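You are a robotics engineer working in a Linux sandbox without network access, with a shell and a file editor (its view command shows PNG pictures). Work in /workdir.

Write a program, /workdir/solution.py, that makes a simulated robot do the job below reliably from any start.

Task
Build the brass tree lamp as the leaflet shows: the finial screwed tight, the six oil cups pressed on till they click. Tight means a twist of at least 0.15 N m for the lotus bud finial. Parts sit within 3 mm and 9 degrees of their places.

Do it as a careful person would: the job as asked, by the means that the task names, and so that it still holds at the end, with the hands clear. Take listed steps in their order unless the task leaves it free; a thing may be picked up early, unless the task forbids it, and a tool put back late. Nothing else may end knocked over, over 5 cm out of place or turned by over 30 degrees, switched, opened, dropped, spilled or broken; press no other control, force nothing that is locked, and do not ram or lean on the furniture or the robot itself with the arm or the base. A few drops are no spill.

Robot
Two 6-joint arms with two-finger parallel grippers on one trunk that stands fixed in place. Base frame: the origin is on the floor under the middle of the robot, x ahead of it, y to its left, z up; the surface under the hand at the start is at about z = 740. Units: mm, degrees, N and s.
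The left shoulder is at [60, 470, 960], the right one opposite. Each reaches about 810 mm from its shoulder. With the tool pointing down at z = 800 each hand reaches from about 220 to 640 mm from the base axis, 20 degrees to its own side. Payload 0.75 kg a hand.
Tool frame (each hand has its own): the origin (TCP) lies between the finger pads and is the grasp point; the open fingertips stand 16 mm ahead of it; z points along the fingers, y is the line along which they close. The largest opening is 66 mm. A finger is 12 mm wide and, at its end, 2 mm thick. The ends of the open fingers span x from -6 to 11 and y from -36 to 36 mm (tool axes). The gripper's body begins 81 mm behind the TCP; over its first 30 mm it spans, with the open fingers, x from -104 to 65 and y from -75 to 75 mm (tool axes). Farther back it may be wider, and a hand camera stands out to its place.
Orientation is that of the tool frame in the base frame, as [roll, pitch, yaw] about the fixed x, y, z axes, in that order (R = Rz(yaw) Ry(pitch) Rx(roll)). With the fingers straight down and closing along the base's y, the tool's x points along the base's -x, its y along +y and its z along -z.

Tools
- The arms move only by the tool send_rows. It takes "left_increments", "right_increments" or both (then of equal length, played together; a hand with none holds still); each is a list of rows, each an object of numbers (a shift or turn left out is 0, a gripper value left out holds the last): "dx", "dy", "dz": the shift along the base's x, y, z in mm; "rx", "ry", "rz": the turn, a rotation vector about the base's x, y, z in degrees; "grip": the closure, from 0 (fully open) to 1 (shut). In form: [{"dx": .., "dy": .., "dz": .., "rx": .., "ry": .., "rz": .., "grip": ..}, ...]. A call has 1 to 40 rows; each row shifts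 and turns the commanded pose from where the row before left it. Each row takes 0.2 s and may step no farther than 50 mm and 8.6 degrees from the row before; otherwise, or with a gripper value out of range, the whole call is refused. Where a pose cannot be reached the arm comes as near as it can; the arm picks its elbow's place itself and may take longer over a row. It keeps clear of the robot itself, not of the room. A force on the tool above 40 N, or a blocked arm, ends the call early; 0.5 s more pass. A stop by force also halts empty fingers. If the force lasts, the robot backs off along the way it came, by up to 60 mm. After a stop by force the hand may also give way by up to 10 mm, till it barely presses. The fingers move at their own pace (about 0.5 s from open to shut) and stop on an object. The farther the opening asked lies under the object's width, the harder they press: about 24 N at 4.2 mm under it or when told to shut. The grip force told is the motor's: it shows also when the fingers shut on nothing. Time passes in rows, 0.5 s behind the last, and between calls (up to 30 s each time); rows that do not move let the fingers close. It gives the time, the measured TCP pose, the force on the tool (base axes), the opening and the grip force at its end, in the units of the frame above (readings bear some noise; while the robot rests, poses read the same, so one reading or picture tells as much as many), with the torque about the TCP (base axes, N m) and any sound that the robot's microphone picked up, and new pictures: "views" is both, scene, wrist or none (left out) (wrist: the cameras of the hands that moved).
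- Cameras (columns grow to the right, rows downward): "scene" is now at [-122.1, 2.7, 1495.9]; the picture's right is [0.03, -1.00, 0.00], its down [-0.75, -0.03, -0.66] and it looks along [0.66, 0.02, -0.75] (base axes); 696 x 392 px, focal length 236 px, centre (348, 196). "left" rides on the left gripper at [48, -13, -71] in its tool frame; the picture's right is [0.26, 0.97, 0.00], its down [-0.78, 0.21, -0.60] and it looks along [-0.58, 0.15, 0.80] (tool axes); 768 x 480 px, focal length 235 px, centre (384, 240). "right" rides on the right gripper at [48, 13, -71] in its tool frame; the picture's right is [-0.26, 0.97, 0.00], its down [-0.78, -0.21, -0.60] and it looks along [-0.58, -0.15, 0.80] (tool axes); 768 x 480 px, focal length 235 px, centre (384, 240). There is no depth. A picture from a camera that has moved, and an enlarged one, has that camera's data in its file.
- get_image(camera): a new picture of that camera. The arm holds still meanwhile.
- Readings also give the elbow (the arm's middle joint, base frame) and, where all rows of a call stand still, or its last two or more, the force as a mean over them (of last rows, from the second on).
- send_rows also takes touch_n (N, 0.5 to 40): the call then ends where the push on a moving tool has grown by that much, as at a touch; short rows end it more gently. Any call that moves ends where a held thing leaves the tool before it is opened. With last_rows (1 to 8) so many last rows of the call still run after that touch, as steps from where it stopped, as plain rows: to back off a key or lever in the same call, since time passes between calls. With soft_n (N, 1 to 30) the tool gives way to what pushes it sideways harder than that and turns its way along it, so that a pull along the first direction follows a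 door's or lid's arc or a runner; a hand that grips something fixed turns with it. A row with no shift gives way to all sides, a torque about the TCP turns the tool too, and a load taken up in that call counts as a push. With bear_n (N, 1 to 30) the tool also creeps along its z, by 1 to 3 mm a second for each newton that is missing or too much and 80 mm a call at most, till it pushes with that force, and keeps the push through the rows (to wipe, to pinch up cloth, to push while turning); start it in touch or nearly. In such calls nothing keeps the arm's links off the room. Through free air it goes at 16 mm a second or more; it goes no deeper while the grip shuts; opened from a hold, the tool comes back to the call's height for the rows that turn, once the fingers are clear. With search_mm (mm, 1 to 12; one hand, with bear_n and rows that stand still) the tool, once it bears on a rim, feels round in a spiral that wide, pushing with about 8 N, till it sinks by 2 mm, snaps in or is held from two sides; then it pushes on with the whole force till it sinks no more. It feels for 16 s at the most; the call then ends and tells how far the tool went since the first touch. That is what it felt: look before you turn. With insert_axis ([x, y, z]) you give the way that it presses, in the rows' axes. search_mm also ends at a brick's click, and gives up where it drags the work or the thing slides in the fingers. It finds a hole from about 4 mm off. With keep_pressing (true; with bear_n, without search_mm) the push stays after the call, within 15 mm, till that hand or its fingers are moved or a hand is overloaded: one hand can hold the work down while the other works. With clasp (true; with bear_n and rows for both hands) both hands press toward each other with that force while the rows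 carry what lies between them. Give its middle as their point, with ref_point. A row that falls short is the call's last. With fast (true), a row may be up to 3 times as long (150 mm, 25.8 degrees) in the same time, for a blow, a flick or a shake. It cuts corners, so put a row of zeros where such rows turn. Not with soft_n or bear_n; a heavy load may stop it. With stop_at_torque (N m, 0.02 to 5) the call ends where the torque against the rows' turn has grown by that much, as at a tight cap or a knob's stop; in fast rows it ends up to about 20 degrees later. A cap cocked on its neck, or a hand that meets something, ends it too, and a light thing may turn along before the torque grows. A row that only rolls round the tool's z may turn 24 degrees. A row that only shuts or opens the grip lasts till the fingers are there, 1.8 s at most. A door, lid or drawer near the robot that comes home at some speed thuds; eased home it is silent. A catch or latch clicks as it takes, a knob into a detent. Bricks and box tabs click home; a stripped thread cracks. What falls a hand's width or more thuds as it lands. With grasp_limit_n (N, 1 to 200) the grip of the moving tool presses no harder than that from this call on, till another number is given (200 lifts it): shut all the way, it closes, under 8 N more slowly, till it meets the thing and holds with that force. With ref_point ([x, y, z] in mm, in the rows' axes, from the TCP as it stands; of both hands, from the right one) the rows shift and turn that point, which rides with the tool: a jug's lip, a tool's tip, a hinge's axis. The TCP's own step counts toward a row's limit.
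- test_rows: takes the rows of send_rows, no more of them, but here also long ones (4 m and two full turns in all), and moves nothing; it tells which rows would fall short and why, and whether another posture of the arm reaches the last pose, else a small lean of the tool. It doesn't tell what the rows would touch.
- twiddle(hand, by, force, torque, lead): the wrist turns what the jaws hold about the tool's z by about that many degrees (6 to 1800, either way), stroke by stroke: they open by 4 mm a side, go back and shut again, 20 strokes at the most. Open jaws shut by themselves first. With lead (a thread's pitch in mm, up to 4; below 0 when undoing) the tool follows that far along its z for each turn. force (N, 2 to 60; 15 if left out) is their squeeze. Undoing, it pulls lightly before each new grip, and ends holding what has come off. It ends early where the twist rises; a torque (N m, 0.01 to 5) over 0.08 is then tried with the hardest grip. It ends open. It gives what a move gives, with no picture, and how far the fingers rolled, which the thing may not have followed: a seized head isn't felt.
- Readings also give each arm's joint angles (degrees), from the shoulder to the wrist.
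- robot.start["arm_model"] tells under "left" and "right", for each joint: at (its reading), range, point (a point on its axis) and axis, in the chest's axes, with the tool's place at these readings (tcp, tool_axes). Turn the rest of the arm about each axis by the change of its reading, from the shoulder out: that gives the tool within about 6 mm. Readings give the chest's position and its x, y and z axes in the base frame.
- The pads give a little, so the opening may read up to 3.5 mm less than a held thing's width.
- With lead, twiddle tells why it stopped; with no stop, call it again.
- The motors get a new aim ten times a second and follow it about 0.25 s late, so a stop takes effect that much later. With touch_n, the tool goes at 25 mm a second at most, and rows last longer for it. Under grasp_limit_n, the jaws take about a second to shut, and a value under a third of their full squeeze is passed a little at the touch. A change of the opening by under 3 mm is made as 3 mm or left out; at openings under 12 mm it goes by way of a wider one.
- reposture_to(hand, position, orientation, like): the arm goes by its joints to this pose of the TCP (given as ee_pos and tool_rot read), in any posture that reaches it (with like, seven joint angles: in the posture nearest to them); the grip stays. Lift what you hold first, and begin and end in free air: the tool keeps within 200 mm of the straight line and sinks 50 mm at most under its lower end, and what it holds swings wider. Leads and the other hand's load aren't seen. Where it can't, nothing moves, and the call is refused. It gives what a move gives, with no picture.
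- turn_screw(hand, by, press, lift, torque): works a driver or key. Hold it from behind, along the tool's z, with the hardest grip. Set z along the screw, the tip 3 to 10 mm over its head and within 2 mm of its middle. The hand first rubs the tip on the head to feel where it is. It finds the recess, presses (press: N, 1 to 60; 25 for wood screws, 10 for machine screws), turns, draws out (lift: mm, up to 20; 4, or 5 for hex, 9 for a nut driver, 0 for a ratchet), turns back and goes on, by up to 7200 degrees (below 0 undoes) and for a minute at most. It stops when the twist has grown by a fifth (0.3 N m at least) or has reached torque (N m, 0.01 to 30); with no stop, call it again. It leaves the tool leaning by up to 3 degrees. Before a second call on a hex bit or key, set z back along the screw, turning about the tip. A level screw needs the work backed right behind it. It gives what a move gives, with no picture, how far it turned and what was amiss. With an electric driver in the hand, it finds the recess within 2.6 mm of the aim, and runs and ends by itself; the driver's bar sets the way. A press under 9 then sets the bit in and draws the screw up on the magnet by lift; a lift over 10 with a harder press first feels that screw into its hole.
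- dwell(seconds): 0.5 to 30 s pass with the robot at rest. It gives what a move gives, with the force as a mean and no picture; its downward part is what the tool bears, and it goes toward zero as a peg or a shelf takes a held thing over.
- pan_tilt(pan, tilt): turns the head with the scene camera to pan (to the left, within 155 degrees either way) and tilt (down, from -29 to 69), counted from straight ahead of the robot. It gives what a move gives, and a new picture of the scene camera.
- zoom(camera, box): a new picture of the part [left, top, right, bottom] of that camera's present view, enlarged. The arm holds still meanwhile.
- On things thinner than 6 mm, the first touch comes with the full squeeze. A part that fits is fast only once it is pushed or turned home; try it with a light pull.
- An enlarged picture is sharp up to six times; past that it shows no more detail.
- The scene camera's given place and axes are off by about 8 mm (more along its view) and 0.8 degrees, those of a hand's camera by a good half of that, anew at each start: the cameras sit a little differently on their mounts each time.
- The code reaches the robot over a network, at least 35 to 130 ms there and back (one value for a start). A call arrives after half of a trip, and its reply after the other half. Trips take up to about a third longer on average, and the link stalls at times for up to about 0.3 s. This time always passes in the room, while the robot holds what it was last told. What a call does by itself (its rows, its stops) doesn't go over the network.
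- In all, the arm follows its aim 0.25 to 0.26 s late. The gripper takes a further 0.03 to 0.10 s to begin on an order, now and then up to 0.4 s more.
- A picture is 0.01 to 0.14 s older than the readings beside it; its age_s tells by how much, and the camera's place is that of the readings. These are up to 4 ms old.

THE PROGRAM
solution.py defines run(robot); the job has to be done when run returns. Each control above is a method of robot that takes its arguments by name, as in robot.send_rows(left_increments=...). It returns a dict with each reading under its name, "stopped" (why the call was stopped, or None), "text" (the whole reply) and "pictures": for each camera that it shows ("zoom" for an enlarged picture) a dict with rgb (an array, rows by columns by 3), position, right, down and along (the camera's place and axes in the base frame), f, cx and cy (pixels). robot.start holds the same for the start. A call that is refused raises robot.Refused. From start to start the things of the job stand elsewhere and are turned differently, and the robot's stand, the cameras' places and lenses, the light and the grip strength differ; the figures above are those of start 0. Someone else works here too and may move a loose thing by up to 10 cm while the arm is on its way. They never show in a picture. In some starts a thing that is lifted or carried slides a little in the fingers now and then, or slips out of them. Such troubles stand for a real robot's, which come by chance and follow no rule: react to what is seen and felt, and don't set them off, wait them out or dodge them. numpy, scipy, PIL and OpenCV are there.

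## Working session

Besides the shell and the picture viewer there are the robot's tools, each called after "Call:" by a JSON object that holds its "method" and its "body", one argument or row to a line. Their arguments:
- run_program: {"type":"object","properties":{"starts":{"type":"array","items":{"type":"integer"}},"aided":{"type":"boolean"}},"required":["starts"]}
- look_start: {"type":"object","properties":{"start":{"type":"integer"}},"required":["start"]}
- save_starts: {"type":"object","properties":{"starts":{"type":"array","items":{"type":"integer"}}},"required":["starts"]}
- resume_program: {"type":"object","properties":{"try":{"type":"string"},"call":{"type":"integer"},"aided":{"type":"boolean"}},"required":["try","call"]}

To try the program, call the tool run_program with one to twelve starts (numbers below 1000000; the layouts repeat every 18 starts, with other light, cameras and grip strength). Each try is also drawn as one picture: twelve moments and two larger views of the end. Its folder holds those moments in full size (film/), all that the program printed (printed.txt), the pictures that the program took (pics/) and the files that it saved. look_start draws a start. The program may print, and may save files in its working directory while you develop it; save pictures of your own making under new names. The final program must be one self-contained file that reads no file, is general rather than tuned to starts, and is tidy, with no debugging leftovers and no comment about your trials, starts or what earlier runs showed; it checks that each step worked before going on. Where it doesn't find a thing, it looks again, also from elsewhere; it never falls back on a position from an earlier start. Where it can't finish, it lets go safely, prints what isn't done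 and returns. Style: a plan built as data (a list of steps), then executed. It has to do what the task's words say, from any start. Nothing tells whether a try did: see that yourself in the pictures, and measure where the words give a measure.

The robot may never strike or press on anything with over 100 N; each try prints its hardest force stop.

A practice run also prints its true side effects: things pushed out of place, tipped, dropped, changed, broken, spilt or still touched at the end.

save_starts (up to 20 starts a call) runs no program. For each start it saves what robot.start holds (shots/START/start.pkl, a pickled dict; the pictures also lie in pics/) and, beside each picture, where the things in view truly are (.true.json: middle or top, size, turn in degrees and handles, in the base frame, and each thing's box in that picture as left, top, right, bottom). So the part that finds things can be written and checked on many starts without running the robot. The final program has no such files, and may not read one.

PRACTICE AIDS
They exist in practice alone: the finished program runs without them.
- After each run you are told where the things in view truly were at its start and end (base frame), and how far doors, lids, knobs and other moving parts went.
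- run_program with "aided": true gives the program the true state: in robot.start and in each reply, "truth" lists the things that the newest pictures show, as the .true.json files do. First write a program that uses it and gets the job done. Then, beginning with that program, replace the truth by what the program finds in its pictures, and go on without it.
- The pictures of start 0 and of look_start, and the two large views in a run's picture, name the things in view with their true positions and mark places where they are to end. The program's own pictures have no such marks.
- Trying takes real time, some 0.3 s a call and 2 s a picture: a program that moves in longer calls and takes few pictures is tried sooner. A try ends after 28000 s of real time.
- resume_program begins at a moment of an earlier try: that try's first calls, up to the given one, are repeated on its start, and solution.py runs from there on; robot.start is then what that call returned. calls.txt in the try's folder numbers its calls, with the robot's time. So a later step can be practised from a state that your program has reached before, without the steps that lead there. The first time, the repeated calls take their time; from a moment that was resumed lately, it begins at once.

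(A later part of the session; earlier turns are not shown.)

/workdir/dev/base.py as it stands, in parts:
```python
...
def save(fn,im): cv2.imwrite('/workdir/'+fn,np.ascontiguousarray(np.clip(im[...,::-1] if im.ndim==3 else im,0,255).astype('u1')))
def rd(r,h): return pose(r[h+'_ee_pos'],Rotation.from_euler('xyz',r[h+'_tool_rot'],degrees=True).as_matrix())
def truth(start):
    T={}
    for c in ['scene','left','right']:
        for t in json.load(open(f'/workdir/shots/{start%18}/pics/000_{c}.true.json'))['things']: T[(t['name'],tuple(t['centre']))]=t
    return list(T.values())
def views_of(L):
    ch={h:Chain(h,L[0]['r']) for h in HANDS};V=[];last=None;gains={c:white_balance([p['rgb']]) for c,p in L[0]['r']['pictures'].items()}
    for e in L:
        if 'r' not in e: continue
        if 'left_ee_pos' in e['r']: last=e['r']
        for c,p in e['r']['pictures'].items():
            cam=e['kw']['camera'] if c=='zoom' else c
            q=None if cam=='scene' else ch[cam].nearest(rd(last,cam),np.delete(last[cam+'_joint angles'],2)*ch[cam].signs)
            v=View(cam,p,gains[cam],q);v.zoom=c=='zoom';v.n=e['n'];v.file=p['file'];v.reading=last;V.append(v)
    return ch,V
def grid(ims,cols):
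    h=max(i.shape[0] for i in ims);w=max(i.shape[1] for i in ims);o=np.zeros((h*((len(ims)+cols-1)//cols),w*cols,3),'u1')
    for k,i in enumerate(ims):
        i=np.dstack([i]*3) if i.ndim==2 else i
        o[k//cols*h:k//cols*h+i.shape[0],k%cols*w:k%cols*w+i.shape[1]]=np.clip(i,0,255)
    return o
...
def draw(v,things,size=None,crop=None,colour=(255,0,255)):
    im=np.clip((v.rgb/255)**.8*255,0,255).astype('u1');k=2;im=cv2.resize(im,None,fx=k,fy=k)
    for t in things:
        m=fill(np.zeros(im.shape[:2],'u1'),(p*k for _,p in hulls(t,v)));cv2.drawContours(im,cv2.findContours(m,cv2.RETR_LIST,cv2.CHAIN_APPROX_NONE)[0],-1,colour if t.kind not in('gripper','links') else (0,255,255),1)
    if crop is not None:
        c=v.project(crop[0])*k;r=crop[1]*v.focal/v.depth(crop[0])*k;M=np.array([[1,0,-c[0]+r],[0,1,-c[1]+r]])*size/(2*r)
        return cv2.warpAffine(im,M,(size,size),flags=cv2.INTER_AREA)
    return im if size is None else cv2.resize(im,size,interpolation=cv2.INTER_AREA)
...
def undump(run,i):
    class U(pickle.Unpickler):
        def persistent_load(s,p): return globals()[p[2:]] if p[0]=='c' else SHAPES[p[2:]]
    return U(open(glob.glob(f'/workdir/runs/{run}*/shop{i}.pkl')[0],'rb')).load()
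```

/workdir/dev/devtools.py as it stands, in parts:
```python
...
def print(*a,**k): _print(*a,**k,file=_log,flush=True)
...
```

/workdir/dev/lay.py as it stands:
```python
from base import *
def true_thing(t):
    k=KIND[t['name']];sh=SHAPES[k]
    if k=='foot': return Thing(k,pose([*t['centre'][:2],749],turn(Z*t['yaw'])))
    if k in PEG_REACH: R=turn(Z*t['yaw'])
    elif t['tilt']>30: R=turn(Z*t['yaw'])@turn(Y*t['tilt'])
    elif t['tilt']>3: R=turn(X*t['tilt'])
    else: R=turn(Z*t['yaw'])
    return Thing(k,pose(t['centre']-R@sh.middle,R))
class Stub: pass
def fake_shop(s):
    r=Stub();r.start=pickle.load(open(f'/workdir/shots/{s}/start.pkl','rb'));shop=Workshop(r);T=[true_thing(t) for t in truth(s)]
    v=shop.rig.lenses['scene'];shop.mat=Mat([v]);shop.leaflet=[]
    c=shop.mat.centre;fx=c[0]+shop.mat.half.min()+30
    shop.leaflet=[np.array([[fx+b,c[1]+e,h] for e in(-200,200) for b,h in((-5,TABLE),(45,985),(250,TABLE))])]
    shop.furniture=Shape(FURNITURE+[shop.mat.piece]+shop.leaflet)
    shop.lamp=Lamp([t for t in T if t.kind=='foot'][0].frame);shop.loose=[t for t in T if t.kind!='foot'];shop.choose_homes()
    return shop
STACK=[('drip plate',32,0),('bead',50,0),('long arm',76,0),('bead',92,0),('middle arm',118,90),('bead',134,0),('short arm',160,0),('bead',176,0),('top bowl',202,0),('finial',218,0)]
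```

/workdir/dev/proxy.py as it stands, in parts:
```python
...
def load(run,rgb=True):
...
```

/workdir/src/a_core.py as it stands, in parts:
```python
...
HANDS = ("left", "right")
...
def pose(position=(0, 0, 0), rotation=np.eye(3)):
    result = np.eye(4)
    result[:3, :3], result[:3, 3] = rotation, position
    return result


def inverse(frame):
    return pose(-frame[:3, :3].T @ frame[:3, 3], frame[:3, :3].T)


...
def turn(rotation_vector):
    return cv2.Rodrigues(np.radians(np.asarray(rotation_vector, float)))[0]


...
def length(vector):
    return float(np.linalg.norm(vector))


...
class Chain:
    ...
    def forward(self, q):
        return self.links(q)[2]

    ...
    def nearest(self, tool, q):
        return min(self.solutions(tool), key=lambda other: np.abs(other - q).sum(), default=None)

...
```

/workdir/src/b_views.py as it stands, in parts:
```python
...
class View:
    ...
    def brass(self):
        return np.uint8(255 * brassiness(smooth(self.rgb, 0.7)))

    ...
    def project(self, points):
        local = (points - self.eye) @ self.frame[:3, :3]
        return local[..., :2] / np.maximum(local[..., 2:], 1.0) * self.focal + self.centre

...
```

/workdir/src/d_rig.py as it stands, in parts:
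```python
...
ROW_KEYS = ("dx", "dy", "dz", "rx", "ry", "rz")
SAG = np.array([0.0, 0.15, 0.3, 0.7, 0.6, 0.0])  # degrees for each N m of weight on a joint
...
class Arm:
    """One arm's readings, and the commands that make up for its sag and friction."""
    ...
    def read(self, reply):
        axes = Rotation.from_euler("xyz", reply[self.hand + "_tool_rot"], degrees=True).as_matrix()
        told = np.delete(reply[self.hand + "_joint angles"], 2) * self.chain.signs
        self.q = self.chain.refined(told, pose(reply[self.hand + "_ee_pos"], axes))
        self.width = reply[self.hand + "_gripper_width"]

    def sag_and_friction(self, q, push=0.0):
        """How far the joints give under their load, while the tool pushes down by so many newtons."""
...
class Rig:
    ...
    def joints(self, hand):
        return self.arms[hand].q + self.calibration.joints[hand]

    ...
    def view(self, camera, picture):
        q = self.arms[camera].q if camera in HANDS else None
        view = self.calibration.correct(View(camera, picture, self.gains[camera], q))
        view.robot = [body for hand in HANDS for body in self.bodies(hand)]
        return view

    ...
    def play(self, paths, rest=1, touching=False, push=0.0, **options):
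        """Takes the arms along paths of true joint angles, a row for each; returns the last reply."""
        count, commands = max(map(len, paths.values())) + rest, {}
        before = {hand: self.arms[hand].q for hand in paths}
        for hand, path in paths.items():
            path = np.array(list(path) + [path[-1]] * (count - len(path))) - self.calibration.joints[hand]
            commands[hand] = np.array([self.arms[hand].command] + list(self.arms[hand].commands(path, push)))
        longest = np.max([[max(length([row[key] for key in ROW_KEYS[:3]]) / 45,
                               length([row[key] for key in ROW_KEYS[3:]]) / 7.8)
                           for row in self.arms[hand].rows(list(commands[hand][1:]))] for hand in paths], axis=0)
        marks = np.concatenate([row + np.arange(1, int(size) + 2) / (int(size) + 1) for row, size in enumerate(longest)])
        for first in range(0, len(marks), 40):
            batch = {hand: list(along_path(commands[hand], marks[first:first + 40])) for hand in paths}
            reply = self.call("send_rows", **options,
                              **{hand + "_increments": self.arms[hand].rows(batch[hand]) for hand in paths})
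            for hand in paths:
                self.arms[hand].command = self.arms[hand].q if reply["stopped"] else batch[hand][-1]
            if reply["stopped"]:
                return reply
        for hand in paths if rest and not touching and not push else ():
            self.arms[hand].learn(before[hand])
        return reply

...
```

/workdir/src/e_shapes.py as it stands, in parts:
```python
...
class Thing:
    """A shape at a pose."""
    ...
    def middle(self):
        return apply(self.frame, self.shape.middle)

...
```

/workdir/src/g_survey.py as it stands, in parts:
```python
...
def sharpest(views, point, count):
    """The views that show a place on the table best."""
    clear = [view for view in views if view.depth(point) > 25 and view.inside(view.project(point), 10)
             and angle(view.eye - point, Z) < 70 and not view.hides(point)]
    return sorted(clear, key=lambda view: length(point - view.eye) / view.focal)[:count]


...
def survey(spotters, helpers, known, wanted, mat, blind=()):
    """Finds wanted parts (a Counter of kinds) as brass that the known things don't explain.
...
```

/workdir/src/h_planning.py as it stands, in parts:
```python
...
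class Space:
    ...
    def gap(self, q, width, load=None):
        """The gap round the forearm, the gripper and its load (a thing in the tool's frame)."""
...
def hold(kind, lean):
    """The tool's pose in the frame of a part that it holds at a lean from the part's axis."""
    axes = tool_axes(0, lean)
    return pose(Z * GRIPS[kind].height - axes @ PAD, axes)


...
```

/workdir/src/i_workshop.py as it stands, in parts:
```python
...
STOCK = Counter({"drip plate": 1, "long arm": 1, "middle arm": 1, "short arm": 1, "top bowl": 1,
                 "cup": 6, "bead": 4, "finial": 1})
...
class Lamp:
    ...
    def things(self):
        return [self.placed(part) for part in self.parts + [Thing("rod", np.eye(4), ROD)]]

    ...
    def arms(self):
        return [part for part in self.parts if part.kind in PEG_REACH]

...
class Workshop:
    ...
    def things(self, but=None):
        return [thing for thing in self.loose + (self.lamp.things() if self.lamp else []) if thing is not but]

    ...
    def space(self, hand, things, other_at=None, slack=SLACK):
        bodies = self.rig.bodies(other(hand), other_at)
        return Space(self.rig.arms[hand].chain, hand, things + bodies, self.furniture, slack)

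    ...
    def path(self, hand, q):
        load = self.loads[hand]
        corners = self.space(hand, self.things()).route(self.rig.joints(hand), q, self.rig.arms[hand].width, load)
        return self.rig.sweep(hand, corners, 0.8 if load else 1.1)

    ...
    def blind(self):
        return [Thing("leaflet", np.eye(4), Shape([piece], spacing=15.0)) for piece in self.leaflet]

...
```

```bash
cd /workdir && for s in 18 19 20 22 24; do echo == $s; ./lg 034_start$s 150 | awk '/^STEP 1 /{exit} /^[0-9]+ \(/' | tail -n +3 | sed 's/[][()]//g' | cut -c1-70 | paste -sd'|' ; done; ./lg 034_start18 200 | awk '/^STEP 1 /{p=1} p' | grep -v "slide\|gripped\|^rod \|note\|File\|\^\^\|Traceb\|lamp \[" | grep -v "^ [a-z_.]*(\|^ raise\|run_path" | head -50
```

```text
== 18
2617 'drip plate', 521., -54., 759., 0, 0.82, 495.|988 'top bowl',  571., -227., 757., 3, 0.75, 375.|825 'long arm', 451., 272., 761., 0, 0.61, 714.|721 'middle arm', 339., 515., 762., 1, 0.63, 562.|549 'short arm', 560., 113., 761., 0, 0.6, 430.|438 'cup',  565., -301., 753., 0, 0.76, 300.|398 'cup',  377., -296., 754., 0, 0.67, 404.|386 'cup', 337., 184., 764., 0, 0.65, 285.|382 'cup', 336., 123., 763., 0, 0.71, 301.|368 'cup',  292., -146., 763., 0, 0.58, 232.|363 'cup', 290., -16., 762., 0, 0.6, 238.|292 'bead', 463., 483., 761., 0, 0.71, 295.|290 'finial', 402., -8., 762., 91, 0.73, 216.|289 'bead', 409., 471., 762., 0, 0.66, 304.|280 'bead', 474., 386., 762., 0, 0.72, 230.|252 'bead', 314., 325., 763., 0, 0.73, 288.
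== 19
2654 'drip plate',  581., -130., 758., 0, 0.82, 482.|1956 'finial',  338., -132., 762., 87, 0.66, 122.|1002 'top bowl',  398., -330., 760., 5, 0.7, 483.|787 'long arm', 508., 174., 762., 0, 0.57, 661.|703 'middle arm', 524., 244., 762., 0, 0.62, 594.|621 'short arm', 560., 312., 762., 0, 0.63, 582.|521 'finial',  339., -132., 762., 82, 0.62, 87.|467 'cup',  600., -336., 763., 1, 0.76, 342.|438 'cup',  542., -262., 762., 0, 0.78, 282.|433 'cup',  242., -457., 754., 0, 0.12, 238.|421 'cup',  464., -230., 762., 0, 0.71, 281.|405 'cup', 456., -88., 763., 0, 0.72, 210.|402 'cup',  390., -190., 762., 0, 0.72, 290.|390 'cup', 392., 20., 763., 0, 0.76, 254.|312 'bead', 630., 381., 761., 0, 0.68, 196.|294 'finial',  338., -132., 761., 91, 0.68, 229.|291 'bead',  249., -315., 753., 0, 0.05, 307.|291 'bead', 476., 424., 763., 1, 0.76, 269.|268 'bead', 383., 479., 754., 0, 0.79, 304.|244 'bead',  251., -463., 753., 0, 0.11, 241.|234 'bead', 353., 118., 763., 5, 0.75, 309.
== 20
2612 'drip plate',  538., -159., 759., 0, 0.84, 536.|845 'top bowl',  414., -392., 754., 14, 0.79, 427.|765 'long arm', 460., 142., 761., 0, 0.53, 618.|732 'middle arm', 304., 182., 761., 3, 0.64, 481.|580 'short arm', 496., 231., 761., 0, 0.68, 624.|421 'cup',  465., -302., 762., 0, 0.73, 304.|405 'cup',  633., -371., 754., 70, 0.86, 317.|401 'cup',  397., -267., 762., 0, 0.76, 312.|398 'cup',  315., -355., 763., 4, 0.7, 313.|373 'cup',  301., -105., 762., 12, 0.59, 273.|369 'cup', 339., 2., 763., 0, 0.76, 249.|283 'finial',  409., -119., 763., 88, 0.65, 259.|283 'bead', 509., 348., 762., 0, 0.73, 243.|269 'bead', 406., 370., 761., 0, 0.67, 234.|259 'bead', 337., 430., 753., 0, 0.71, 327.|257 'bead', 355., 331., 762., 0, 0.72, 299.
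== 22
2625 'drip plate',  534., -147., 758., 0, 0.84, 501.|865 'top bowl',  486., -380., 753., 13, 0.77, 407.|766 'long arm', 454., 155., 762., 0, 0.52, 623.|764 'middle arm', 444., 404., 762., 4, 0.63, 668.|605 'short arm', 550., 301., 761., 3, 0.64, 605.|402 'cup',  330., -353., 764., 8, 0.66, 329.|395 'cup',  629., -310., 755., 69, 0.87, 402.|389 'cup', 297., 41., 762., 4, 0.6, 265.|382 'cup', 374., 60., 763., 0, 0.7, 278.|372 'cup', 357., -30., 763., 0, 0.53, 260.|371 'cup',  347., -102., 763., 0, 0.63, 289.|285 'finial',  323., -208., 761., 90, 0.76, 317.|270 'bead', 389., 414., 761., 7, 0.75, 264.|240 'bead', 292., 194., 762., 11, 0.7, 229.|238 'bead', 271., 407., 753., 4, 0.75, 304.|238 'bead', 340., 233., 763., 0, 0.77, 251.
== 24
2648 'drip plate',  542., -210., 758., 0, 0.8, 554.|831 'top bowl',  478., -471., 750., 11, 0.76, 447.|738 'long arm', 454., 65., 761., 0, 0.53, 623.|667 'middle arm', 468., 136., 761., 0, 0.5, 569.|569 'short arm', 501., 207., 761., 0, 0.58, 559.|425 'cup',  413., -364., 762., 0, 0.62, 300.|407 'cup',  398., -237., 762., 0, 0.72, 314.|397 'cup',  326., -272., 762., 0, 0.62, 286.|377 'cup', 300., 96., 762., 10, 0.67, 265.|376 'cup', 324., -91., 763., 0, 0.61, 281.|356 'cup',  568., -471., 754., 70, 0.76, 315.|287 'finial',  347., -334., 762., 88, 0.71, 328.|281 'bead', 542., 300., 762., 0, 0.71, 248.|273 'bead', 482., 254., 762., 0, 0.67, 201.|245 'bead', 357., 221., 762., 0, 0.72, 257.|227 'bead', 316., 24., 762., 0, 0.59, 210.
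STEP 1 turn the foot within reach at (0, 0, 0) call 24 cpu 22
 stock Counter() [('drip plate', ([521., -54., 759.]), 0), ('top bowl', ([ 571., -227., 757.]), 3), ('long arm', ([451., 272., 761.]), 0), ('middle arm', ([339., 515., 762.]), 1), ('short arm', ([560.
 turn 0
STEP 2 make room round the foot at (0, 0, 0) call 27 cpu 30
 room short arm [560. 113. 761.] [550. 445. 762.]
 closely short arm ['left', 'right', 'scene'] [559.6 111.8 761.7] [-0.4 -0.7 0.4] 0.3 0.68 [487.] 3066
 closely short arm ['left', 'right', 'scene'] [560. 111.7 761.3] [ 0.4 -0.1 -0.4] 0.3 0.69 [392.] 2538
STEP 3 put the drip plate on the rod at (0, 0, 32) call 62 cpu 42
 choose drip plate [521. -54. 759.] {'l-40': ((3.4), (5.4), 107), 'r50': ((1.7), (5.7), 76), 'r60': ((1.9), (3.2), 30)}
 closely drip plate ['left', 'right', 'scene'] [522.2 -54.5 758. ] [ 1.5 -0.4 -1. ] 0.3 0.84 [388.] 14475
 closely drip plate ['left', 'right', 'scene'] [522.8 -56. 756.8] [ 0.6 -1.4 -1.2] 0.3 0.82 [405.] 10154
Trouble (put the drip plate on the rod at (0, 0, 32)): the lamp is not where it was
 fit = shop.fit_lamp(views, more=[(held, load_doubt(shop, hand))], reaches=(4, 2.5, 1.5, 1.0))
 placed drip plate 0.01 [274.] [-0. 0. 0.1 0. 0. -0. ]
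 choose drip plate [ 430. -170. 758.] {'r50': ((2.0), (5.5), 61), 'r60': ((2.0), (3.2), 30), 'r70': ((6.9), (3.5), 30)}
 closely drip plate ['left', 'right', 'scene'] [ 431.5 -169.8 757.7] [ 1.7 -0.3 -0.3] 0.1 0.81 [368.] 13435
 closely drip plate ['left', 'right', 'scene'] [ 433. -171.5 756.8] [ 1.5 -1.8 -0.8] 0.0 0.78 [394.] 8922
Trouble (put the drip plate on the rod at (0, 0, 32)): the lamp is not where it was
 fit = shop.fit_lamp(views, more=[(held, load_doubt(shop, hand))], reaches=(4, 2.5, 1.5, 1.0))
While clearing up: stopped in row 6 (right hand): the arm was blocked; the commanded pose is now the measured one
 placed drip plate 0.01 [277.] [-0. 0. 0.1 0. 0. -0. ]
 choose drip plate [ 431. -168. 758.] {'r50': ((2.0), (5.3), 61), 'r60': ((2.0), (3.2), 30), 'r70': ((7.0), (3.5), 30)}
 closely drip plate ['left', 'right', 'scene'] [ 430.7 -164.9 757.7] [-0.1 2.8 -0.3] 0.1 0.81 [375.] 13691
 closely drip plate ['left', 'right', 'scene'] [ 431.5 -166.3 756.9] [ 0.8 -1.4 -0.8] 0.0 0.78 [390.] 8967
Trouble (put the drip plate on the rod at (0, 0, 32)): the lamp is not where it was
 fit = shop.fit_lamp(views, more=[(held, load_doubt(shop, hand))], reaches=(4, 2.5, 1.5, 1.0))
 placed drip plate 0.01 [276.] [-0. 0.1 0.4 0. 0. -0. ]
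 choose drip plate [ 430. -170. 758.] {'r50': ((2.0), (5.4), 61), 'r60': ((2.0), (3.2), 30), 'r70': ((6.9), (3.5), 30)}
 closely drip plate ['left', 'right', 'scene'] [ 430.3 -168.7 757.7] [ 0.2 1.5 -0.3] 0.1 0.81 [370.] 13557
 closely drip plate ['left', 'right', 'scene'] [ 431.6 -169.8 757.2] [ 1.3 -1.2 -0.6] 0.0 0.78 [391.] 9152
Trouble (put the drip plate on the rod at (0, 0, 32)): the lamp is not where it was
 fit = shop.fit_lamp(views, more=[(held, load_doubt(shop, hand))], reaches=(4, 2.5, 1.5, 1.0))
 placed drip plate 0.02 [276.] [-0. 0. 0.4 0. 0. -0. ]
 choose drip plate [ 430. -170. 758.] {'r50': ((2.0), (5.3), 61), 'r60': ((2.0), (3.2), 30), 'r70': ((6.9), (3.5), 15)}
 closely drip plate ['left', 'right', 'scene'] [ 430.9 -169. 757.7] [ 1. 0.8 -0.3] 0.1 0.81 [369.] 13471
 closely drip plate ['left', 'right', 'scene'] [ 432.4 -170.1 756.7] [ 1.5 -1.1 -1.1] 0.0 0.78 [393.] 9014
Trouble (put the drip plate on the rod at (0, 0, 32)): the lamp is not where it was
 fit = shop.fit_lamp(views, more=[(held, load_doubt(shop, hand))], reaches=(4, 2.5, 1.5, 1.0))
 placed drip plate 0.01 [277.] [-0. 0.1 0.4 0. 0. -0. ]
 choose drip plate [ 429. -170. 758.] {'r50': ((2.0), (5.5), 61), 'r60': ((2.0), (3.2), 30), 'r70': ((6.9), (3.4), 15)}
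 closely drip plate ['left', 'right', 'scene'] [ 429.7 -168.8 757.9] [ 0.3 1.3 -0.1] 0.1 0.81 [370.] 13468
 closely drip plate ['left', 'right', 'scene'] [ 431.1 -169.8 757.1] [ 1.4 -0.9 -0.8] 0.0 0.79 [392.] 9234
Trouble (put the drip plate on the rod at (0, 0, 32)): the lamp is not where it was
 fit = shop.fit_lamp(views, more=[(held, load_doubt(shop, hand))], reaches=(4, 2.5, 1.5, 1.0))
While clearing up: stopped in row 5 (right hand): the arm was blocked; the commanded pose is now the measured one
 placed drip plate 0.01 [274.] [-0. 0.1 1. 0.1 0. 0. ]
GAVE UP
```

```bash
cd /workdir && cat dev/show.py; ls runs/034_start18/v_* | sed 's/.*v_//' | sort -n | head -40 | paste -sd' '; ./lg 034_start18 200 | grep -n "blocked" -B8 | grep -v "File\|\^\^" | head -30
```

```text
from base import *
V=loadsnaps(sys.argv[1],int(sys.argv[2]),int(sys.argv[3]));w=int(sys.argv[4]) if len(sys.argv)>4 else 440
print([(v.n,v.camera) for v in V])
save('m.png',grid([draw(v,v.things,(w,w*5//8)) for v in V],1320//w))
33_left.pkl 33_right.pkl 33_scene.pkl 37_left.pkl 37_right.pkl 37_scene.pkl 74_left.pkl 74_right.pkl 74_scene.pkl 78_left.pkl 78_right.pkl 78_scene.pkl 90_left.pkl 90_right.pkl 90_scene.pkl 102_left.pkl 102_right.pkl 102_scene.pkl 114_left.pkl 114_right.pkl 114_scene.pkl 118_left.pkl 118_right.pkl 118_scene.pkl 129_left.pkl 129_right.pkl 129_scene.pkl 143_left.pkl 143_right.pkl 143_scene.pkl 155_left.pkl 155_right.pkl 155_scene.pkl 159_left.pkl 159_right.pkl 159_scene.pkl 172_left.pkl 172_right.pkl 172_scene.pkl 184_left.pkl
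101- sight_load_on_rod(shop, hand)
104- fit = shop.fit_lamp(views, more=[(held, load_doubt(shop, hand))], reaches=(4, 2.5, 1.5, 1.0))
106- raise Trouble("the lamp is not where it was")
107-<run_path>.Trouble: the lamp is not where it was
108- slide [ 1.1 -0.2 -2. ] [ 0.1 0.1 -0.4] {'touching': True} 
109:While clearing up: stopped in row 6 (right hand): the arm was blocked; the commanded pose is now the measured one
--
235- sight_load_on_rod(shop, hand)
238- fit = shop.fit_lamp(views, more=[(held, load_doubt(shop, hand))], reaches=(4, 2.5, 1.5, 1.0))
240- raise Trouble("the lamp is not where it was")
241-<run_path>.Trouble: the lamp is not where it was
242- slide [-0.1 0.3 2.3] [ 0.1 -0.1 0.1] {'touching': True} 
243:While clearing up: stopped in row 5 (right hand): the arm was blocked; the commanded pose is now the measured one
```

```bash
cd /workdir && export OMP_NUM_THREADS=1 && python3 dev/show.py 034_start18 90 102 440; cat > dev/calls.py <<'EOF'
from base import *
L=load(sys.argv[1],rgb=False);a,b=int(sys.argv[2]),int(sys.argv[3])
for e in L:
    if 'r' in e and a<=e['n']<=b:
        r=e['r'];kw=e['kw'];hs=[h for h in HANDS if h+'_increments' in kw]
        if e['name']!='send_rows': continue
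        print(e['n'],{k:(len(v) if isinstance(v,list) else v) for k,v in kw.items()}.__repr__().replace('_increments','').replace("'",''),*[(np.round(r[h+'_ee_pos']),np.round(np.delete(r[h+'_joint angles'],2)),np.round(r[h+'_force']),r[h+'_gripper_width']) for h in hs],r.get('heard') or '',(r['stopped'] or '')[:70])
EOF
python3 dev/calls.py 034_start18 126 140 | sed 's/array//g; s/  */ /g'
```

```text
[(90, 'scene'), (90, 'right'), (90, 'left'), (102, 'right'), (102, 'scene'), (102, 'left')]
126 {right: 3} (([ 470., 132., 1013.]), ([ 50., 49., 42., 36., 36., -39.]), ([ 0., 0., -1.]), 21.9) 
130 {right: 2} (([ 471., 132., 1014.]), ([ 50., 49., 41., 36., 36., -38.]), ([-5., -4., -3.]), 21.9) 
131 {right: 25} (([ 488., 92., 1002.]), ([ 46., 45., 48., 39., 40., -49.]), ([-4., -4., -3.]), 21.9) stopped in row 6 (right hand): the arm was blocked; the commanded pose
132 {right: 6} (([ 490., 98., 1052.]), ([ 46., 45., 40., 36., 44., -45.]), ([-2., -2., -5.]), 21.9) 
133 {right: 20} (([ 453., -194., 852.]), ([ 14., 46., 84., 63., 84., -132.]), ([-0., 0., -1.]), 21.9) 
134 {right: 6} (([ 439., -177., 800.]), ([ 16., 51., 85., 63., 79., -134.]), ([ 1., -0., -1.]), 21.9) 
135 {right: 5} (([ 440., -175., 784.]), ([ 16., 53., 84., 64., 77., -135.]), ([-3., -0., -0.]), 21.9) 
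136 {right: 5} (([ 441., -173., 780.]), ([ 17., 53., 83., 64., 77., -136.]), ([-4., -1., 3.]), 21.9) 
137 {right: 2} (([ 442., -173., 779.]), ([ 17., 54., 83., 64., 77., -136.]), ([-3., -1., 3.]), 41.8) 
138 {right: 6} (([ 454., -196., 829.]), ([ 14., 48., 84., 62., 81., -132.]), ([-0., 0., -2.]), 41.8) 
139 {right: 12} (([ 382., -114., 1047.]), ([ 40., 4., 95., 25., 52., -39.]), ([3., 3., 1.]), 41.8) 
140 {right: 2} (([ 380., -115., 1047.]), ([ 40., 4., 96., 24., 52., -39.]), ([ 2., 3., -0.]), 66.0) 
```

View /workdir/m.png

```text
The path /workdir/m.png does not exist. Please provide a valid path.
```

```bash
cd /workdir && export OMP_NUM_THREADS=1 && sed -i 's/^from base import \*/import sys;sys.argv.append("keep")\nfrom base import */' dev/calls.py && python3 dev/show.py 034_start18 90 102 440
```

```text
[(90, 'scene'), (90, 'right'), (90, 'left'), (102, 'right'), (102, 'scene'), (102, 'left')]
```

View /workdir/m.png

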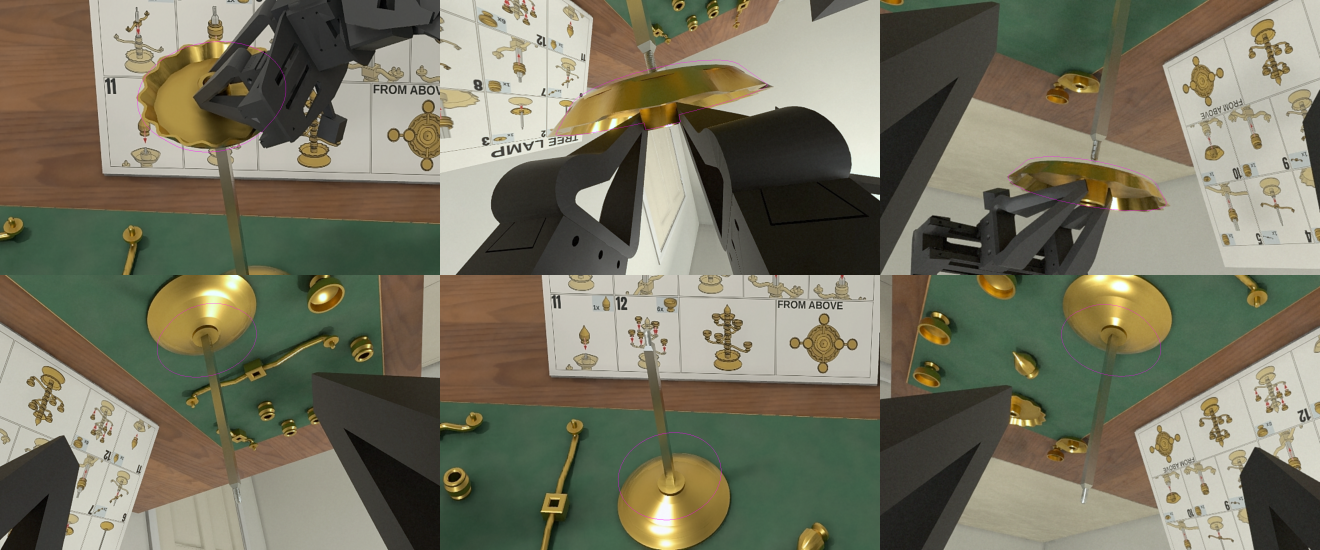

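```bash
cd /workdir && export OMP_NUM_THREADS=1 && cat > /tmp/t.py <<'EOF'
import sys;sys.path.insert(0,'/workdir/dev')
from base import *
L=load('034_start18',rgb=False);E={e['n']:e for e in L if 'r' in e}
shop=undump('034_start18',3);rig=shop.rig
for n in (131,):
    T=rd(E[n-1]['r'],'right');print(E[n]['r']['text'][:400])
    for a in rig.arms.values(): a.read(E[n-1]['r'])
    ch=rig.arms['right'].chain;q=rig.arms['right'].q
    load_=Thing('drip plate',inverse(hold('drip plate',60)))
    sp=shop.space('right',shop.lamp.things())
    for row in E[n]['kw']['right_increments'][:9]:
        T=pose(T[:3,3]+[row[k] for k in ROW_KEYS[:3]],turn(np.array([row[k] for k in ROW_KEYS[3:]]))@T[:3,:3]);q=ch.nearest(T,q)
        qq=q+rig.calibration.joints['right']
        print(T[:3,3].round(),q.round(),round(sp.gap(qq,22),1),round(sp.gap(qq,22,load_),1))
    print(rd(E[n]['r'],'right')[:3,3],E[n]['r']['time_s']-E[n-1]['r']['time_s'])
EOF
python3 /tmp/t.py; grep -n "class Shape" -A48 src/e_shapes.py
```

```text
time_s: 221.8
left_ee_pos: [365.9, 397.3, 1039.9]
left_tool_rot: [178.7, 33.7, 110.1]
left_force: [0.6, 0.0, 0.4]
left_ft_torque: [-0.05, 0.03, 0.01]
left_gripper_width: 66.0
left_gripper_force: 0.1
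left_joint angles: [-6.4, -16.7, 0.0, 117.9, 34.1, 71.8, -84.9]
left_elbow: [31.0, 466.9, 1263.9]
right_ee_pos: [488.1, 91.8, 1002.4]
right_tool_rot: [-179.0, 57.1, -104.1]
right_force: [-3.9, -3.5, -2
[ 472.  120. 1044.] [ 49.  45.  45.  37.  36. -40.] 35.0 35.0
[ 478.  104. 1059.] [ 48.  42.  47.  38.  37. -44.] 35.0 35.0
[ 482.   87. 1074.] [ 47.  39.  49.  39.  38. -48.] 35.0 35.0
[ 486.   70. 1089.] [ 45.  36.  51.  40.  39. -52.] 35.0 35.0
[ 488.   53. 1103.] [ 43.  33.  54.  41.  41. -57.] 35.0 35.0
[ 490.   36. 1115.] [ 42.  31.  56.  42.  42. -61.] 35.0 35.0
[ 495.   34. 1090.] [ 41.  32.  56.  42.  43. -62.] 35.0 35.0
[ 500.   31. 1066.] [ 41.  34.  57.  42.  44. -64.] 35.0 35.0
[ 504.   21. 1045.] [ 39.  35.  58.  43.  46. -67.] 35.0 35.0
[ 488.1   91.8 1002.4] 2.200000000000017
37:class Shape:
38-    def __init__(self, pieces, rests=((0, 0),), rough=0.0, dish=False, spacing=4.0):
39-        """rests: (pitch, roll) of each way that it can lie; rough: how far lobes and facets stray from it;
40-        dish: the first piece is open at the top; spacing: of the points on its surface."""
41-        self.pieces, self.rests, self.rough, self.dish, self.spacing = pieces, rests, rough, dish, spacing
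42-        self.corners = np.concatenate(pieces)
43-        self.low, self.high = self.corners.min(axis=0), self.corners.max(axis=0)
44-        self.height = self.high[2]
45-        self.middle = Z * self.height / 2
46-        self.radius = np.linalg.norm(self.corners - self.middle, axis=1).max()
47-
48-    @cached_property
49-    def points(self):
50-        sets = [surface_points(piece, self.spacing) for piece in self.pieces]
51-        if self.dish:
52-            rim, out = sets[0][:, 2].max(), np.hypot(sets[0][:, 0], sets[0][:, 1])
53-            sets[0][(sets[0][:, 2] > rim - 0.1) & (out < out.max() - 9), 2] = 2.0
54-        return np.concatenate(sets + [self.corners])
55-
56-    @cached_property
57-    def face(self):
58-        """What is sure to look like brass from above: the underside of a dish mirrors the felt."""
59-        if not self.dish:
60-            return self
61-        rim = self.pieces[0][self.pieces[0][:, 2] > 1]
62-        boss = np.maximum(self.pieces[1], [-np.inf, -np.inf, rim[0, 2]])
63-        return Shape([np.concatenate([rim, rim - Z]), boss], rough=self.rough)
64-
65-    @cached_property
66-    def planes(self):
67-        sets = [np.unique(ConvexHull(piece).equations.round(4), axis=0) for piece in self.pieces]
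68-        return np.concatenate(sets), np.cumsum([0] + [len(planes) for planes in sets[:-1]])
69-
70-    def distances(self, points):
71-        """How far each point is from each piece; a little too small beside edges, negative inside."""
72-        planes, starts = self.planes
73-        return np.maximum.reduceat(points @ planes[:, :3].T + planes[:, 3], starts, axis=1)
74-
75-
76-ARM_END = (((4.5, 8.5), (10, 13.3), (10, 16)), ((3.3, 16), (3.3, 23.5), (2.2, 25)))  # a dish and its peg
77-
78-
79-def cross_arm(reach):
80-    pieces = [block((-12, 12), (-12, 12), (0, 16))]
81-    stretch = (reach - 12) / 43.5
82-    bends = [(12, 10.8), (12 + 9 * stretch, 11.2), (12 + 26 * stretch, 4.1), (reach - 8 * stretch, 3.9),
83-             (reach, 9)]
84-    for side in (1, -1):
85-        pieces += [tube((side * x0, 0, z0), (side * x1, 0, z1), 3.3)
```

```bash
cd /workdir && export OMP_NUM_THREADS=1 && cat > /tmp/t.py <<'EOF'
import sys;sys.path.insert(0,'/workdir/dev')
from base import *
L=load('034_start18',rgb=False);E={e['n']:e for e in L if 'r' in e}
for n,e in E.items():
    if e['name']=='send_rows' and (n==90+2 or e['r']['stopped'] or n in(171+2,)):
        print(n,e['r']['text'][400:][-330:] if e['r']['stopped'] else '', np.round([[row.get(k,0) for k in ROW_KEYS] for row in e['kw']['right_increments'][:7]]).tolist(),E[n-1]['r'].get('right_ee_pos'),e['r']['right_ee_pos'])
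EOF
python3 /tmp/t.py; sed -n 125,134p runs/034_start18/calls.txt | cut -c1-200
```

```text
92  [[2.0, -9.0, 5.0, -1.0, -1.0, 1.0], [6.0, -16.0, 15.0, -1.0, -2.0, 1.0], [5.0, -17.0, 15.0, -1.0, -3.0, 1.0], [3.0, -17.0, 14.0, -1.0, -3.0, 1.0], [2.0, -18.0, 14.0, -1.0, -3.0, 1.0], [2.0, -16.0, 7.0, -1.0, -2.0, 1.0], [6.0, -2.0, -25.0, -2.0, 1.0, 1.0]] [470.7, 131.5, 1021.0] [452.4, -198.4, 828.4]
131 7.0, -286.2, 1129.0]
right joints allow a turn about the tool's z of: [220.0, -120.0]
chest position: [0.1, -0.1, 959.9]
chest axes: [[1.0, 0.0, 0.0], [0.0, 1.0, -0.0001], [0.0, 0.0001, 1.0]]
head pan, tilt: [0.1, 50.0]
stops so far: 1
stopped in row 6 (right hand): the arm was blocked; the commanded pose is now the measured one [[1.0, -12.0, 30.0, 1.0, -2.0, 0.0], [6.0, -16.0, 15.0, -1.0, -2.0, 1.0], [5.0, -17.0, 15.0, -1.0, -2.0, 1.0], [4.0, -17.0, 15.0, -1.0, -2.0, 1.0], [2.0, -17.0, 14.0, -1.0, -3.0, 1.0], [2.0, -17.0, 11.0, -1.0, -2.0, 1.0], [6.0, -2.0, -25.0, -2.0, 1.0, 1.0]] [471.3, 131.9, 1014.4] [488.1, 91.8, 1002.4]
173  [[1.0, 0.0, 4.0, 0.0, 0.0, -0.0], [0.0, 0.0, 0.0, 0.0, 0.0, 0.0]] None [469.3, 131.3, 1013.8]
297 ow: [243.9, -279.0, 1113.0]
right joints allow a turn about the tool's z of: [220.0, -120.0]
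chest position: [0.1, -0.1, 959.9]
chest axes: [[1.0, 0.0, 0.0], [0.0, 1.0, 0.0], [0.0, 0.0, 1.0]]
head pan, tilt: [0.1, 50.0]
stops so far: 2
stopped in row 5 (right hand): the arm was blocked; the commanded pose is now the measured one [[-1.0, -11.0, 36.0, 1.0, -3.0, 1.0], [5.0, -16.0, 15.0, -1.0, -3.0, 1.0], [4.0, -16.0, 15.0, -1.0, -3.0, 1.0], [3.0, -17.0, 15.0, -1.0, -3.0, 1.0], [2.0, -17.0, 15.0, -1.0, -3.0, 1.0], [2.0, -15.0, 7.0, -1.0, -2.0, 1.0], [6.0, -2.0, -25.0, -2.0, 1.0, 1.0]] [470.3, 131.1, 1021.1] [482.8, 101.4, 998.1]
125 216.8 s send_rows
126 218.1 s send_rows
127 218.2 s zoom
128 218.3 s zoom
129 218.5 s zoom
130 219.6 s send_rows
131 221.8 s send_rows
132 223.6 s send_rows
133 228.7 s send_rows
134 230.5 s send_rows
```

```bash
cd /workdir && export OMP_NUM_THREADS=1 && cat > dev/t40.py <<'EOF'
from base import *
out=[]
for run in sorted(glob.glob('/workdir/runs/03[4-9]*'))+glob.glob('/workdir/runs/019*')+glob.glob('/workdir/runs/033*'):
  run=run.split('/')[-1];L=[e for e in load(run,rgb=False) if 'r' in e]
  try: arms={h:Arm(h,L[0]['r']) for h in HANDS}
  except Exception: continue
  for e in L[1:]:
    r=e['r']
    if 'left_ee_pos' not in r: continue
    for h in HANDS:
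      a=arms[h];q=a.q;rows=e['kw'].get(h+'_increments',[]);T=a.chain.forward(q);worst=(0,0,0)
      if len(rows)>4:
        qs=[q]
        for row in rows:
          T=pose(T[:3,3]+[row.get(k,0) for k in ROW_KEYS[:3]],turn(np.array([row.get(k,0) for k in ROW_KEYS[3:]],float))@T[:3,:3]);q=a.chain.nearest(T,q)
          if q is None: break
          qs.append(q)
        qs=np.array(qs)
        for i in range(1,len(qs)-4):
          ld=a.sag_and_friction(qs[i+2])[0][1]/SAG[1];v=(qs[i,1]-qs[i+4,1])/4
          if v>1.0: out.append((round(ld,1),round(v,1),run[:3]+run[9:],e['n'],bool(r['stopped'])))
      a.read(r)
best={}
for o in out:
  k=(o[2],o[3])
  if k not in best or o[0]+o[1]/3>best[k][0]+best[k][1]/3: best[k]=o
for o in sorted(best.values(),key=lambda o:-o[0]-o[1]/3)[:22]: print(o)
EOF
python3 dev/t40.py | sed 's/np.float64//g' | paste - -
```

```text
((9.6), (7.2), '0335', 878, False)	((9.2), (6.8), '01916', 80, False)
((10.2), (3.1), '03418', 92, False)	((10.2), (3.1), '03418', 215, False)
((10.1), (3.4), '0335', 1007, False)	((10.4), (2.4), '03418', 174, False)
((10.4), (2.4), '03418', 256, False)	((9.0), (6.5), '03422', 92, False)
((9.0), (6.3), '0197', 79, False)	((10.1), (2.9), '03418', 297, True)
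((10.1), (2.8), '03418', 131, True)	((10.5), (1.6), '0335', 864, False)
((9.0), (6.0), '0195', 78, False)	((10.4), (1.7), '0195', 181, False)
((9.4), (4.6), '0335', 1158, False)	((8.8), (6.3), '03424', 76, False)
((10.3), (1.8), '0195', 182, False)	((9.2), (5.1), '0335', 1214, False)
((9.4), (4.4), '0192', 80, False)	((9.1), (5.2), '03419', 93, False)
((9.2), (4.9), '03422', 144, False)	((9.7), (3.4), '03424', 229, False)
```

```bash
cd /workdir && export OMP_NUM_THREADS=1 && cat > dev/t41.py <<'EOF'
from lay import *
import base
def setup_views(run):
    L=[e for e in load(run,rgb=False) if 'r' in e][:30];shop=undump(run,1);rig=shop.rig;tiles=[];views=[]
    for e in L[1:]:
        if 'left_ee_pos' in e['r']: [a.read(e['r']) for a in rig.arms.values()]
        for c,p in e['r']['pictures'].items():
            p['rgb']=cv2.imread(p['file'])[...,::-1].copy()
            if c=='zoom' and len(tiles)<6: tiles.append(rig.view('scene',p))
            elif c in HANDS: views.append(rig.view(c,p))
    return shop,tiles,views
def compare(found,start):
    T=[true_thing(t) for t in truth(start) if 'foot' not in t['name']];out=[];off=[]
    for t in T:
        f=min(found,key=lambda f:length(f.middle-t.middle))
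        if length(f.middle-t.middle)>16 or f.kind!=t.kind or abs(f.tilt-t.tilt)%170>25 or (abs(f.tilt-t.tilt)>150 and t.kind!='bead'): out.append(f'{t.kind}{t.middle.round()}/{t.tilt:.0f} as {f.kind}{f.middle.round()}/{f.tilt:.0f}')
        else: off.append(f.middle-t.middle)
    return len(found),np.mean(off,0).round(1),np.std(off,0).round(1),out
if __name__=='__main__':
  for run in sys.argv[1:]:
    if run=='v': base.DEBUG=2;continue
    shop,tiles,views=setup_views(run);shop.loose=[];t0=time.time()
    found=survey(tiles,views,shop.things(),STOCK,shop.mat,shop.blind())
    print(run,'%.0fs'%(time.time()-t0),*compare(found,int(run.split('start')[1])),flush=True)
EOF
python3 dev/t41.py v 034_start21 | sed 's/np.float64//g; s/array//g; s/  */ /g; s/[][()]//g' | cut -c1-190 | grep -B1 "^[0-9]* '\(top\|cup\|bead\)\|^034"; cat > /tmp/t.py <<'EOF'
import sys;sys.path.insert(0,'/workdir/dev')
from t41 import *
shop,tiles,views=setup_views('034_start21');ims=[]
for t in [t for t in shop.loose if min(length(t.middle[:2]-p) for p in([528,-307],[317,-42]))<9]+[Thing('bead',pose([275,311,749]))]:
    V=sharpest(tiles,t.middle,1)+sharpest(views,t.middle,3);ims+=[draw(v,[t],250,(t.middle,t.shape.radius+18)) for v in V]+[np.zeros((250,250,3))]*(4-len(V))
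    ims.append(cv2.warpAffine(V[0].brass.astype('u1'),np.array([[2,0,125-2*V[0].project(t.middle)[0]],[0,2,125-2*V[0].project(t.middle)[1]]]),(250,250)))
save('m.png',grid(ims,5))
EOF
python3 /tmp/t.py
```

```text
2648 'drip plate',  512., -148., 758., 0, 0.79, 463.
 'top bowl', 175, 0.67, 5989, 'top bowl', 175, 0.66, 5988, 'top bowl', 0, 0.62, 5929, 'top bowl', 0, 0.62, 5891
1002 'top bowl',  528., -307., 759., 175, 0.67, 458.
--
603 'short arm', 496., 296., 761., 0, 0.63, 658.
 'cup', 0, 0.67, 2771, 'cup', 66, 0.5, 1573, 'cup', 70, 0.47, 1524, 'finial', 0, 0.29, 828, 'bead', 90, 0.3, 729
433 'cup',  442., -336., 763., 0, 0.67, 260.
 'cup', 0, 0.7, 2676, 'cup', 65, 0.63, 2351, 'cup', 66, 0.43, 1346, 'cup', 179, 0.44, 1335, 'finial', 89, 0.37, 1011
401 'cup',  415., -103., 764., 0, 0.7, 229.
 'cup', 0, 0.67, 4049, 'cup', 68, 0.48, 2394, 'cup', 178, 0.33, 1117, 'bead', 0, 0.34, 1089, 'cup', 64, 0.3, 1039
398 'cup',  366., -255., 763., 0, 0.67, 370.
 'cup', 0, 0.67, 3176, 'cup', 70, 0.48, 1895, 'finial', 91, 0.35, 987, 'finial', 119, 0.29, 957, 'cup', 71, 0.38, 805
386 'cup', 341., 92., 763., 0, 0.67, 262.
 'cup', 0, 0.65, 2085, 'cup', 66, 0.51, 1407, 'finial', 93, 0.37, 1005, 'finial', 0, 0.42, 956, 'cup', 71, 0.41, 945
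373 'cup', 315., 209., 761., 0, 0.65, 203.
 'bead', 91, 0.45, 1060, 'cup', 71, 0.42, 939, 'cup', 0, 0.5, 927, 'bead', 0, 0.35, 716, 'cup', 68, 0.41, 596
371 'bead', 317., -42., 763., 91, 0.45, 219.
 'bead', 0, 0.78, 2517, 'bead', 87, 0.52, 1524, 'finial', 0, 0.56, 1496, 'bead', 82, 0.48, 1324, 'finial', 152, 0.57, 1123
296 'bead', 580., 343., 762., 0, 0.78, 298.
--
291 'finial',  308., -317., 762., 92, 0.68, 305.
 'bead', 0, 0.71, 2245, 'bead', 88, 0.62, 1652, 'bead', 88, 0.6, 1624, 'cup', 75, 0.32, 483, 'cup', 70, 0.23, 301
270 'bead', 424., 387., 762., 0, 0.71, 241.
 'bead', 90, 0.8, 2496, 'bead', 90, 0.79, 2496, 'bead', 0, 0.39, 1424, 'cup', 62, 0.32, 567, 'cup', 73, 0.27, 313
263 'bead', 350., 454., 753., 90, 0.8, 260.
 'cup', 64, 0.29, 597, 'cup', 71, 0.41, 581, 'cup', 167, 0.38, 479, 'cup', 19, 0.42, 379
245 'cup', 275., 311., 759., 64, 0.29, 308.
 'cup', 0, 0.38, 0, 'cup', 74, 0.32, 0, 'cup', 69, 0.35, 0, 'cup', 178, 0.23, 0
107 'cup', 322., -50., 762., 0, 0.38, 140.
034_start21 5s 15 -0.7 -1.6 0.2 1.7 1.1 0.7 'bead277. 310. 762./0 as cup315. 209. 761./0', 'top bowl 530. -305. 757./0 as top bowl 528. -307. 759./175', 'cup320. -46. 762./0 as bead317. -42.
```

View /workdir/m.png

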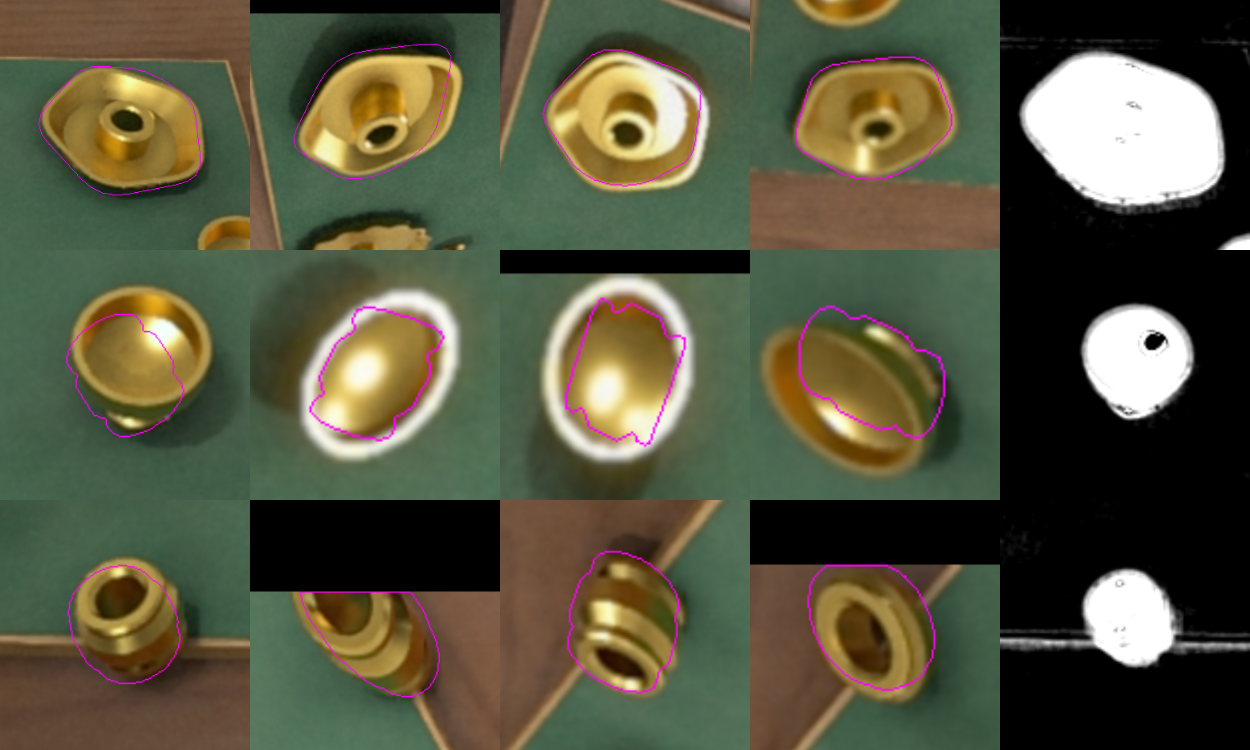

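```bash
cd /workdir && export OMP_NUM_THREADS=1 && sed -n 1,75p src/b_views.py; cat > /tmp/t.py <<'EOF'
import sys;sys.path.insert(0,'/workdir/dev')
from base import *
for d in sorted(glob.glob('/workdir/runs/034*'))+sorted(glob.glob('/workdir/runs/019*')):
    o=[]
    for c in('left','right','zoom'):
        fs=sorted(glob.glob(d+f'/own/*_{c}.png'))[:12];im=[cv2.imread(f) for f in fs]
        m=np.concatenate([cv2.erode(i.min(-1),np.ones((21,21))).ravel() for i in im]);m0=np.concatenate([i.min(-1).ravel() for i in im])
        o.append((int(m.max()),int(np.percentile(m0,99.5)),int(m0.max())))
    print(d[-11:],o)
for s in range(18):
    print(s,[int(cv2.erode(cv2.imread(f'/workdir/shots/{s}/pics/000_{c}.png').min(-1),np.ones((7,7))).max()) for c in('scene','left','right')],end=' ')
EOF
python3 /tmp/t.py
```

```text
# ---------------------------------------------------------------- pictures

TABLE, MAT = 740.0, 749.0
TABLE_AREA = np.array([[220.0, -620.0], [800.0, 620.0]])


class View:
    """A picture with the camera's pose as read (given) and as calibrated (frame)."""

    def __init__(self, camera, picture, gains, q=None):
        self.camera, self.q, self.robot = camera, q, []
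        self.rgb = cv2.transform(np.ascontiguousarray(picture["rgb"], np.uint8), np.diag(gains))
        self.size = np.array(self.rgb.shape[1::-1])
        self.focal, self.centre = picture["f"], np.array([picture["cx"], picture["cy"]])
        axes = np.column_stack([picture["right"], picture["down"], picture["along"]])
        self.given = self.frame = pose(picture["position"], Rotation.from_matrix(axes).as_matrix())

    @property
    def eye(self):
        return self.frame[:3, 3]

    @cached_property
    def brass(self):
        return np.uint8(255 * brassiness(smooth(self.rgb, 0.7)))

    @cached_property
    def shade(self):
        return np.uint8(60 * np.log(smooth(self.rgb[..., 1], 0.7) / 15 + 1))

    def shows(self, point, radius):
        depth = self.depth(point)
        return depth > 25 and bool(self.inside(self.project(point), -0.5 * radius * self.focal / depth))

    def hides(self, point):
        """Whether the robot stands between the camera and a point."""
        ray = np.linspace(self.eye + 15 * unit(point - self.eye), point, 120)
        return any(body.shape.distances(apply(inverse(body.frame), ray)).min() < 0 for body in self.robot)

    def depth(self, points):
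        return (points - self.eye) @ self.frame[:3, 2]

    def project(self, points):
        local = (points - self.eye) @ self.frame[:3, :3]
        return local[..., :2] / np.maximum(local[..., 2:], 1.0) * self.focal + self.centre

    def rays(self, pixels):
        flat = (pixels - self.centre) / self.focal
        return flat @ self.frame[:3, :2].T + self.frame[:3, 2]

    def hit(self, pixels, height):
        """Where the rays through these pixels meet a level plane."""
        rays = self.rays(pixels)
        return self.eye + rays * ((height - self.eye[2]) / rays[..., 2])[..., None]

    def inside(self, pixels, margin=0):
        return np.all((pixels >= margin) & (pixels <= self.size - margin), axis=-1)

    def sample(self, image, pixels):
        spots = (pixels - 0.5).astype(np.float32)
        return cv2.remap(image, spots[..., 0], spots[..., 1], cv2.INTER_LINEAR)


def smooth(image, sigma):
    return cv2.GaussianBlur(image.astype(np.float32), (0, 0), sigma)


def table_points(step, height):
    rows, columns = np.indices(((TABLE_AREA[1] - TABLE_AREA[0]) / step).astype(int))
    return np.dstack([TABLE_AREA[0, 0] + rows * step, TABLE_AREA[0, 1] + columns * step,
                      np.full(rows.shape, height)])


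def top_view(views, points, coarsest):
034_start18 [(213, 213, 255), (220, 211, 255), (201, 202, 255)]
034_start19 [(210, 197, 255), (218, 208, 255), (189, 190, 255)]
034_start20 [(248, 224, 255), (224, 208, 255), (193, 196, 255)]
034_start21 [(208, 203, 255), (224, 207, 255), (190, 193, 255)]
034_start22 [(204, 203, 255), (234, 212, 249), (200, 210, 255)]
034_start24 [(219, 206, 255), (208, 209, 255), (186, 191, 255)]
019_start16 [(193, 173, 248), (210, 176, 241), (217, 183, 254)]
/019_start2 [(199, 202, 255), (216, 202, 255), (188, 189, 255)]
/019_start5 [(193, 185, 255), (237, 223, 255), (214, 189, 255)]
/019_start7 [(250, 249, 255), (247, 242, 255), (210, 208, 255)]
0 [185, 189, 223] 1 [196, 239, 235] 2 [190, 237, 178] 3 [165, 248, 198] 4 [176, 252, 252] 5 [159, 180, 251] 6 [224, 222, 154] 7 [182, 248, 241] 8 [185, 250, 228] 9 [193, 239, 184] 10 [173, 236, 248] 11 [186, 223, 191] 12 [205, 189, 215] 13 [183, 199, 188] 14 [176, 183, 187] 15 [190, 227, 239] 16 [181, 225, 220] 17 [198, 252, 225] 
```

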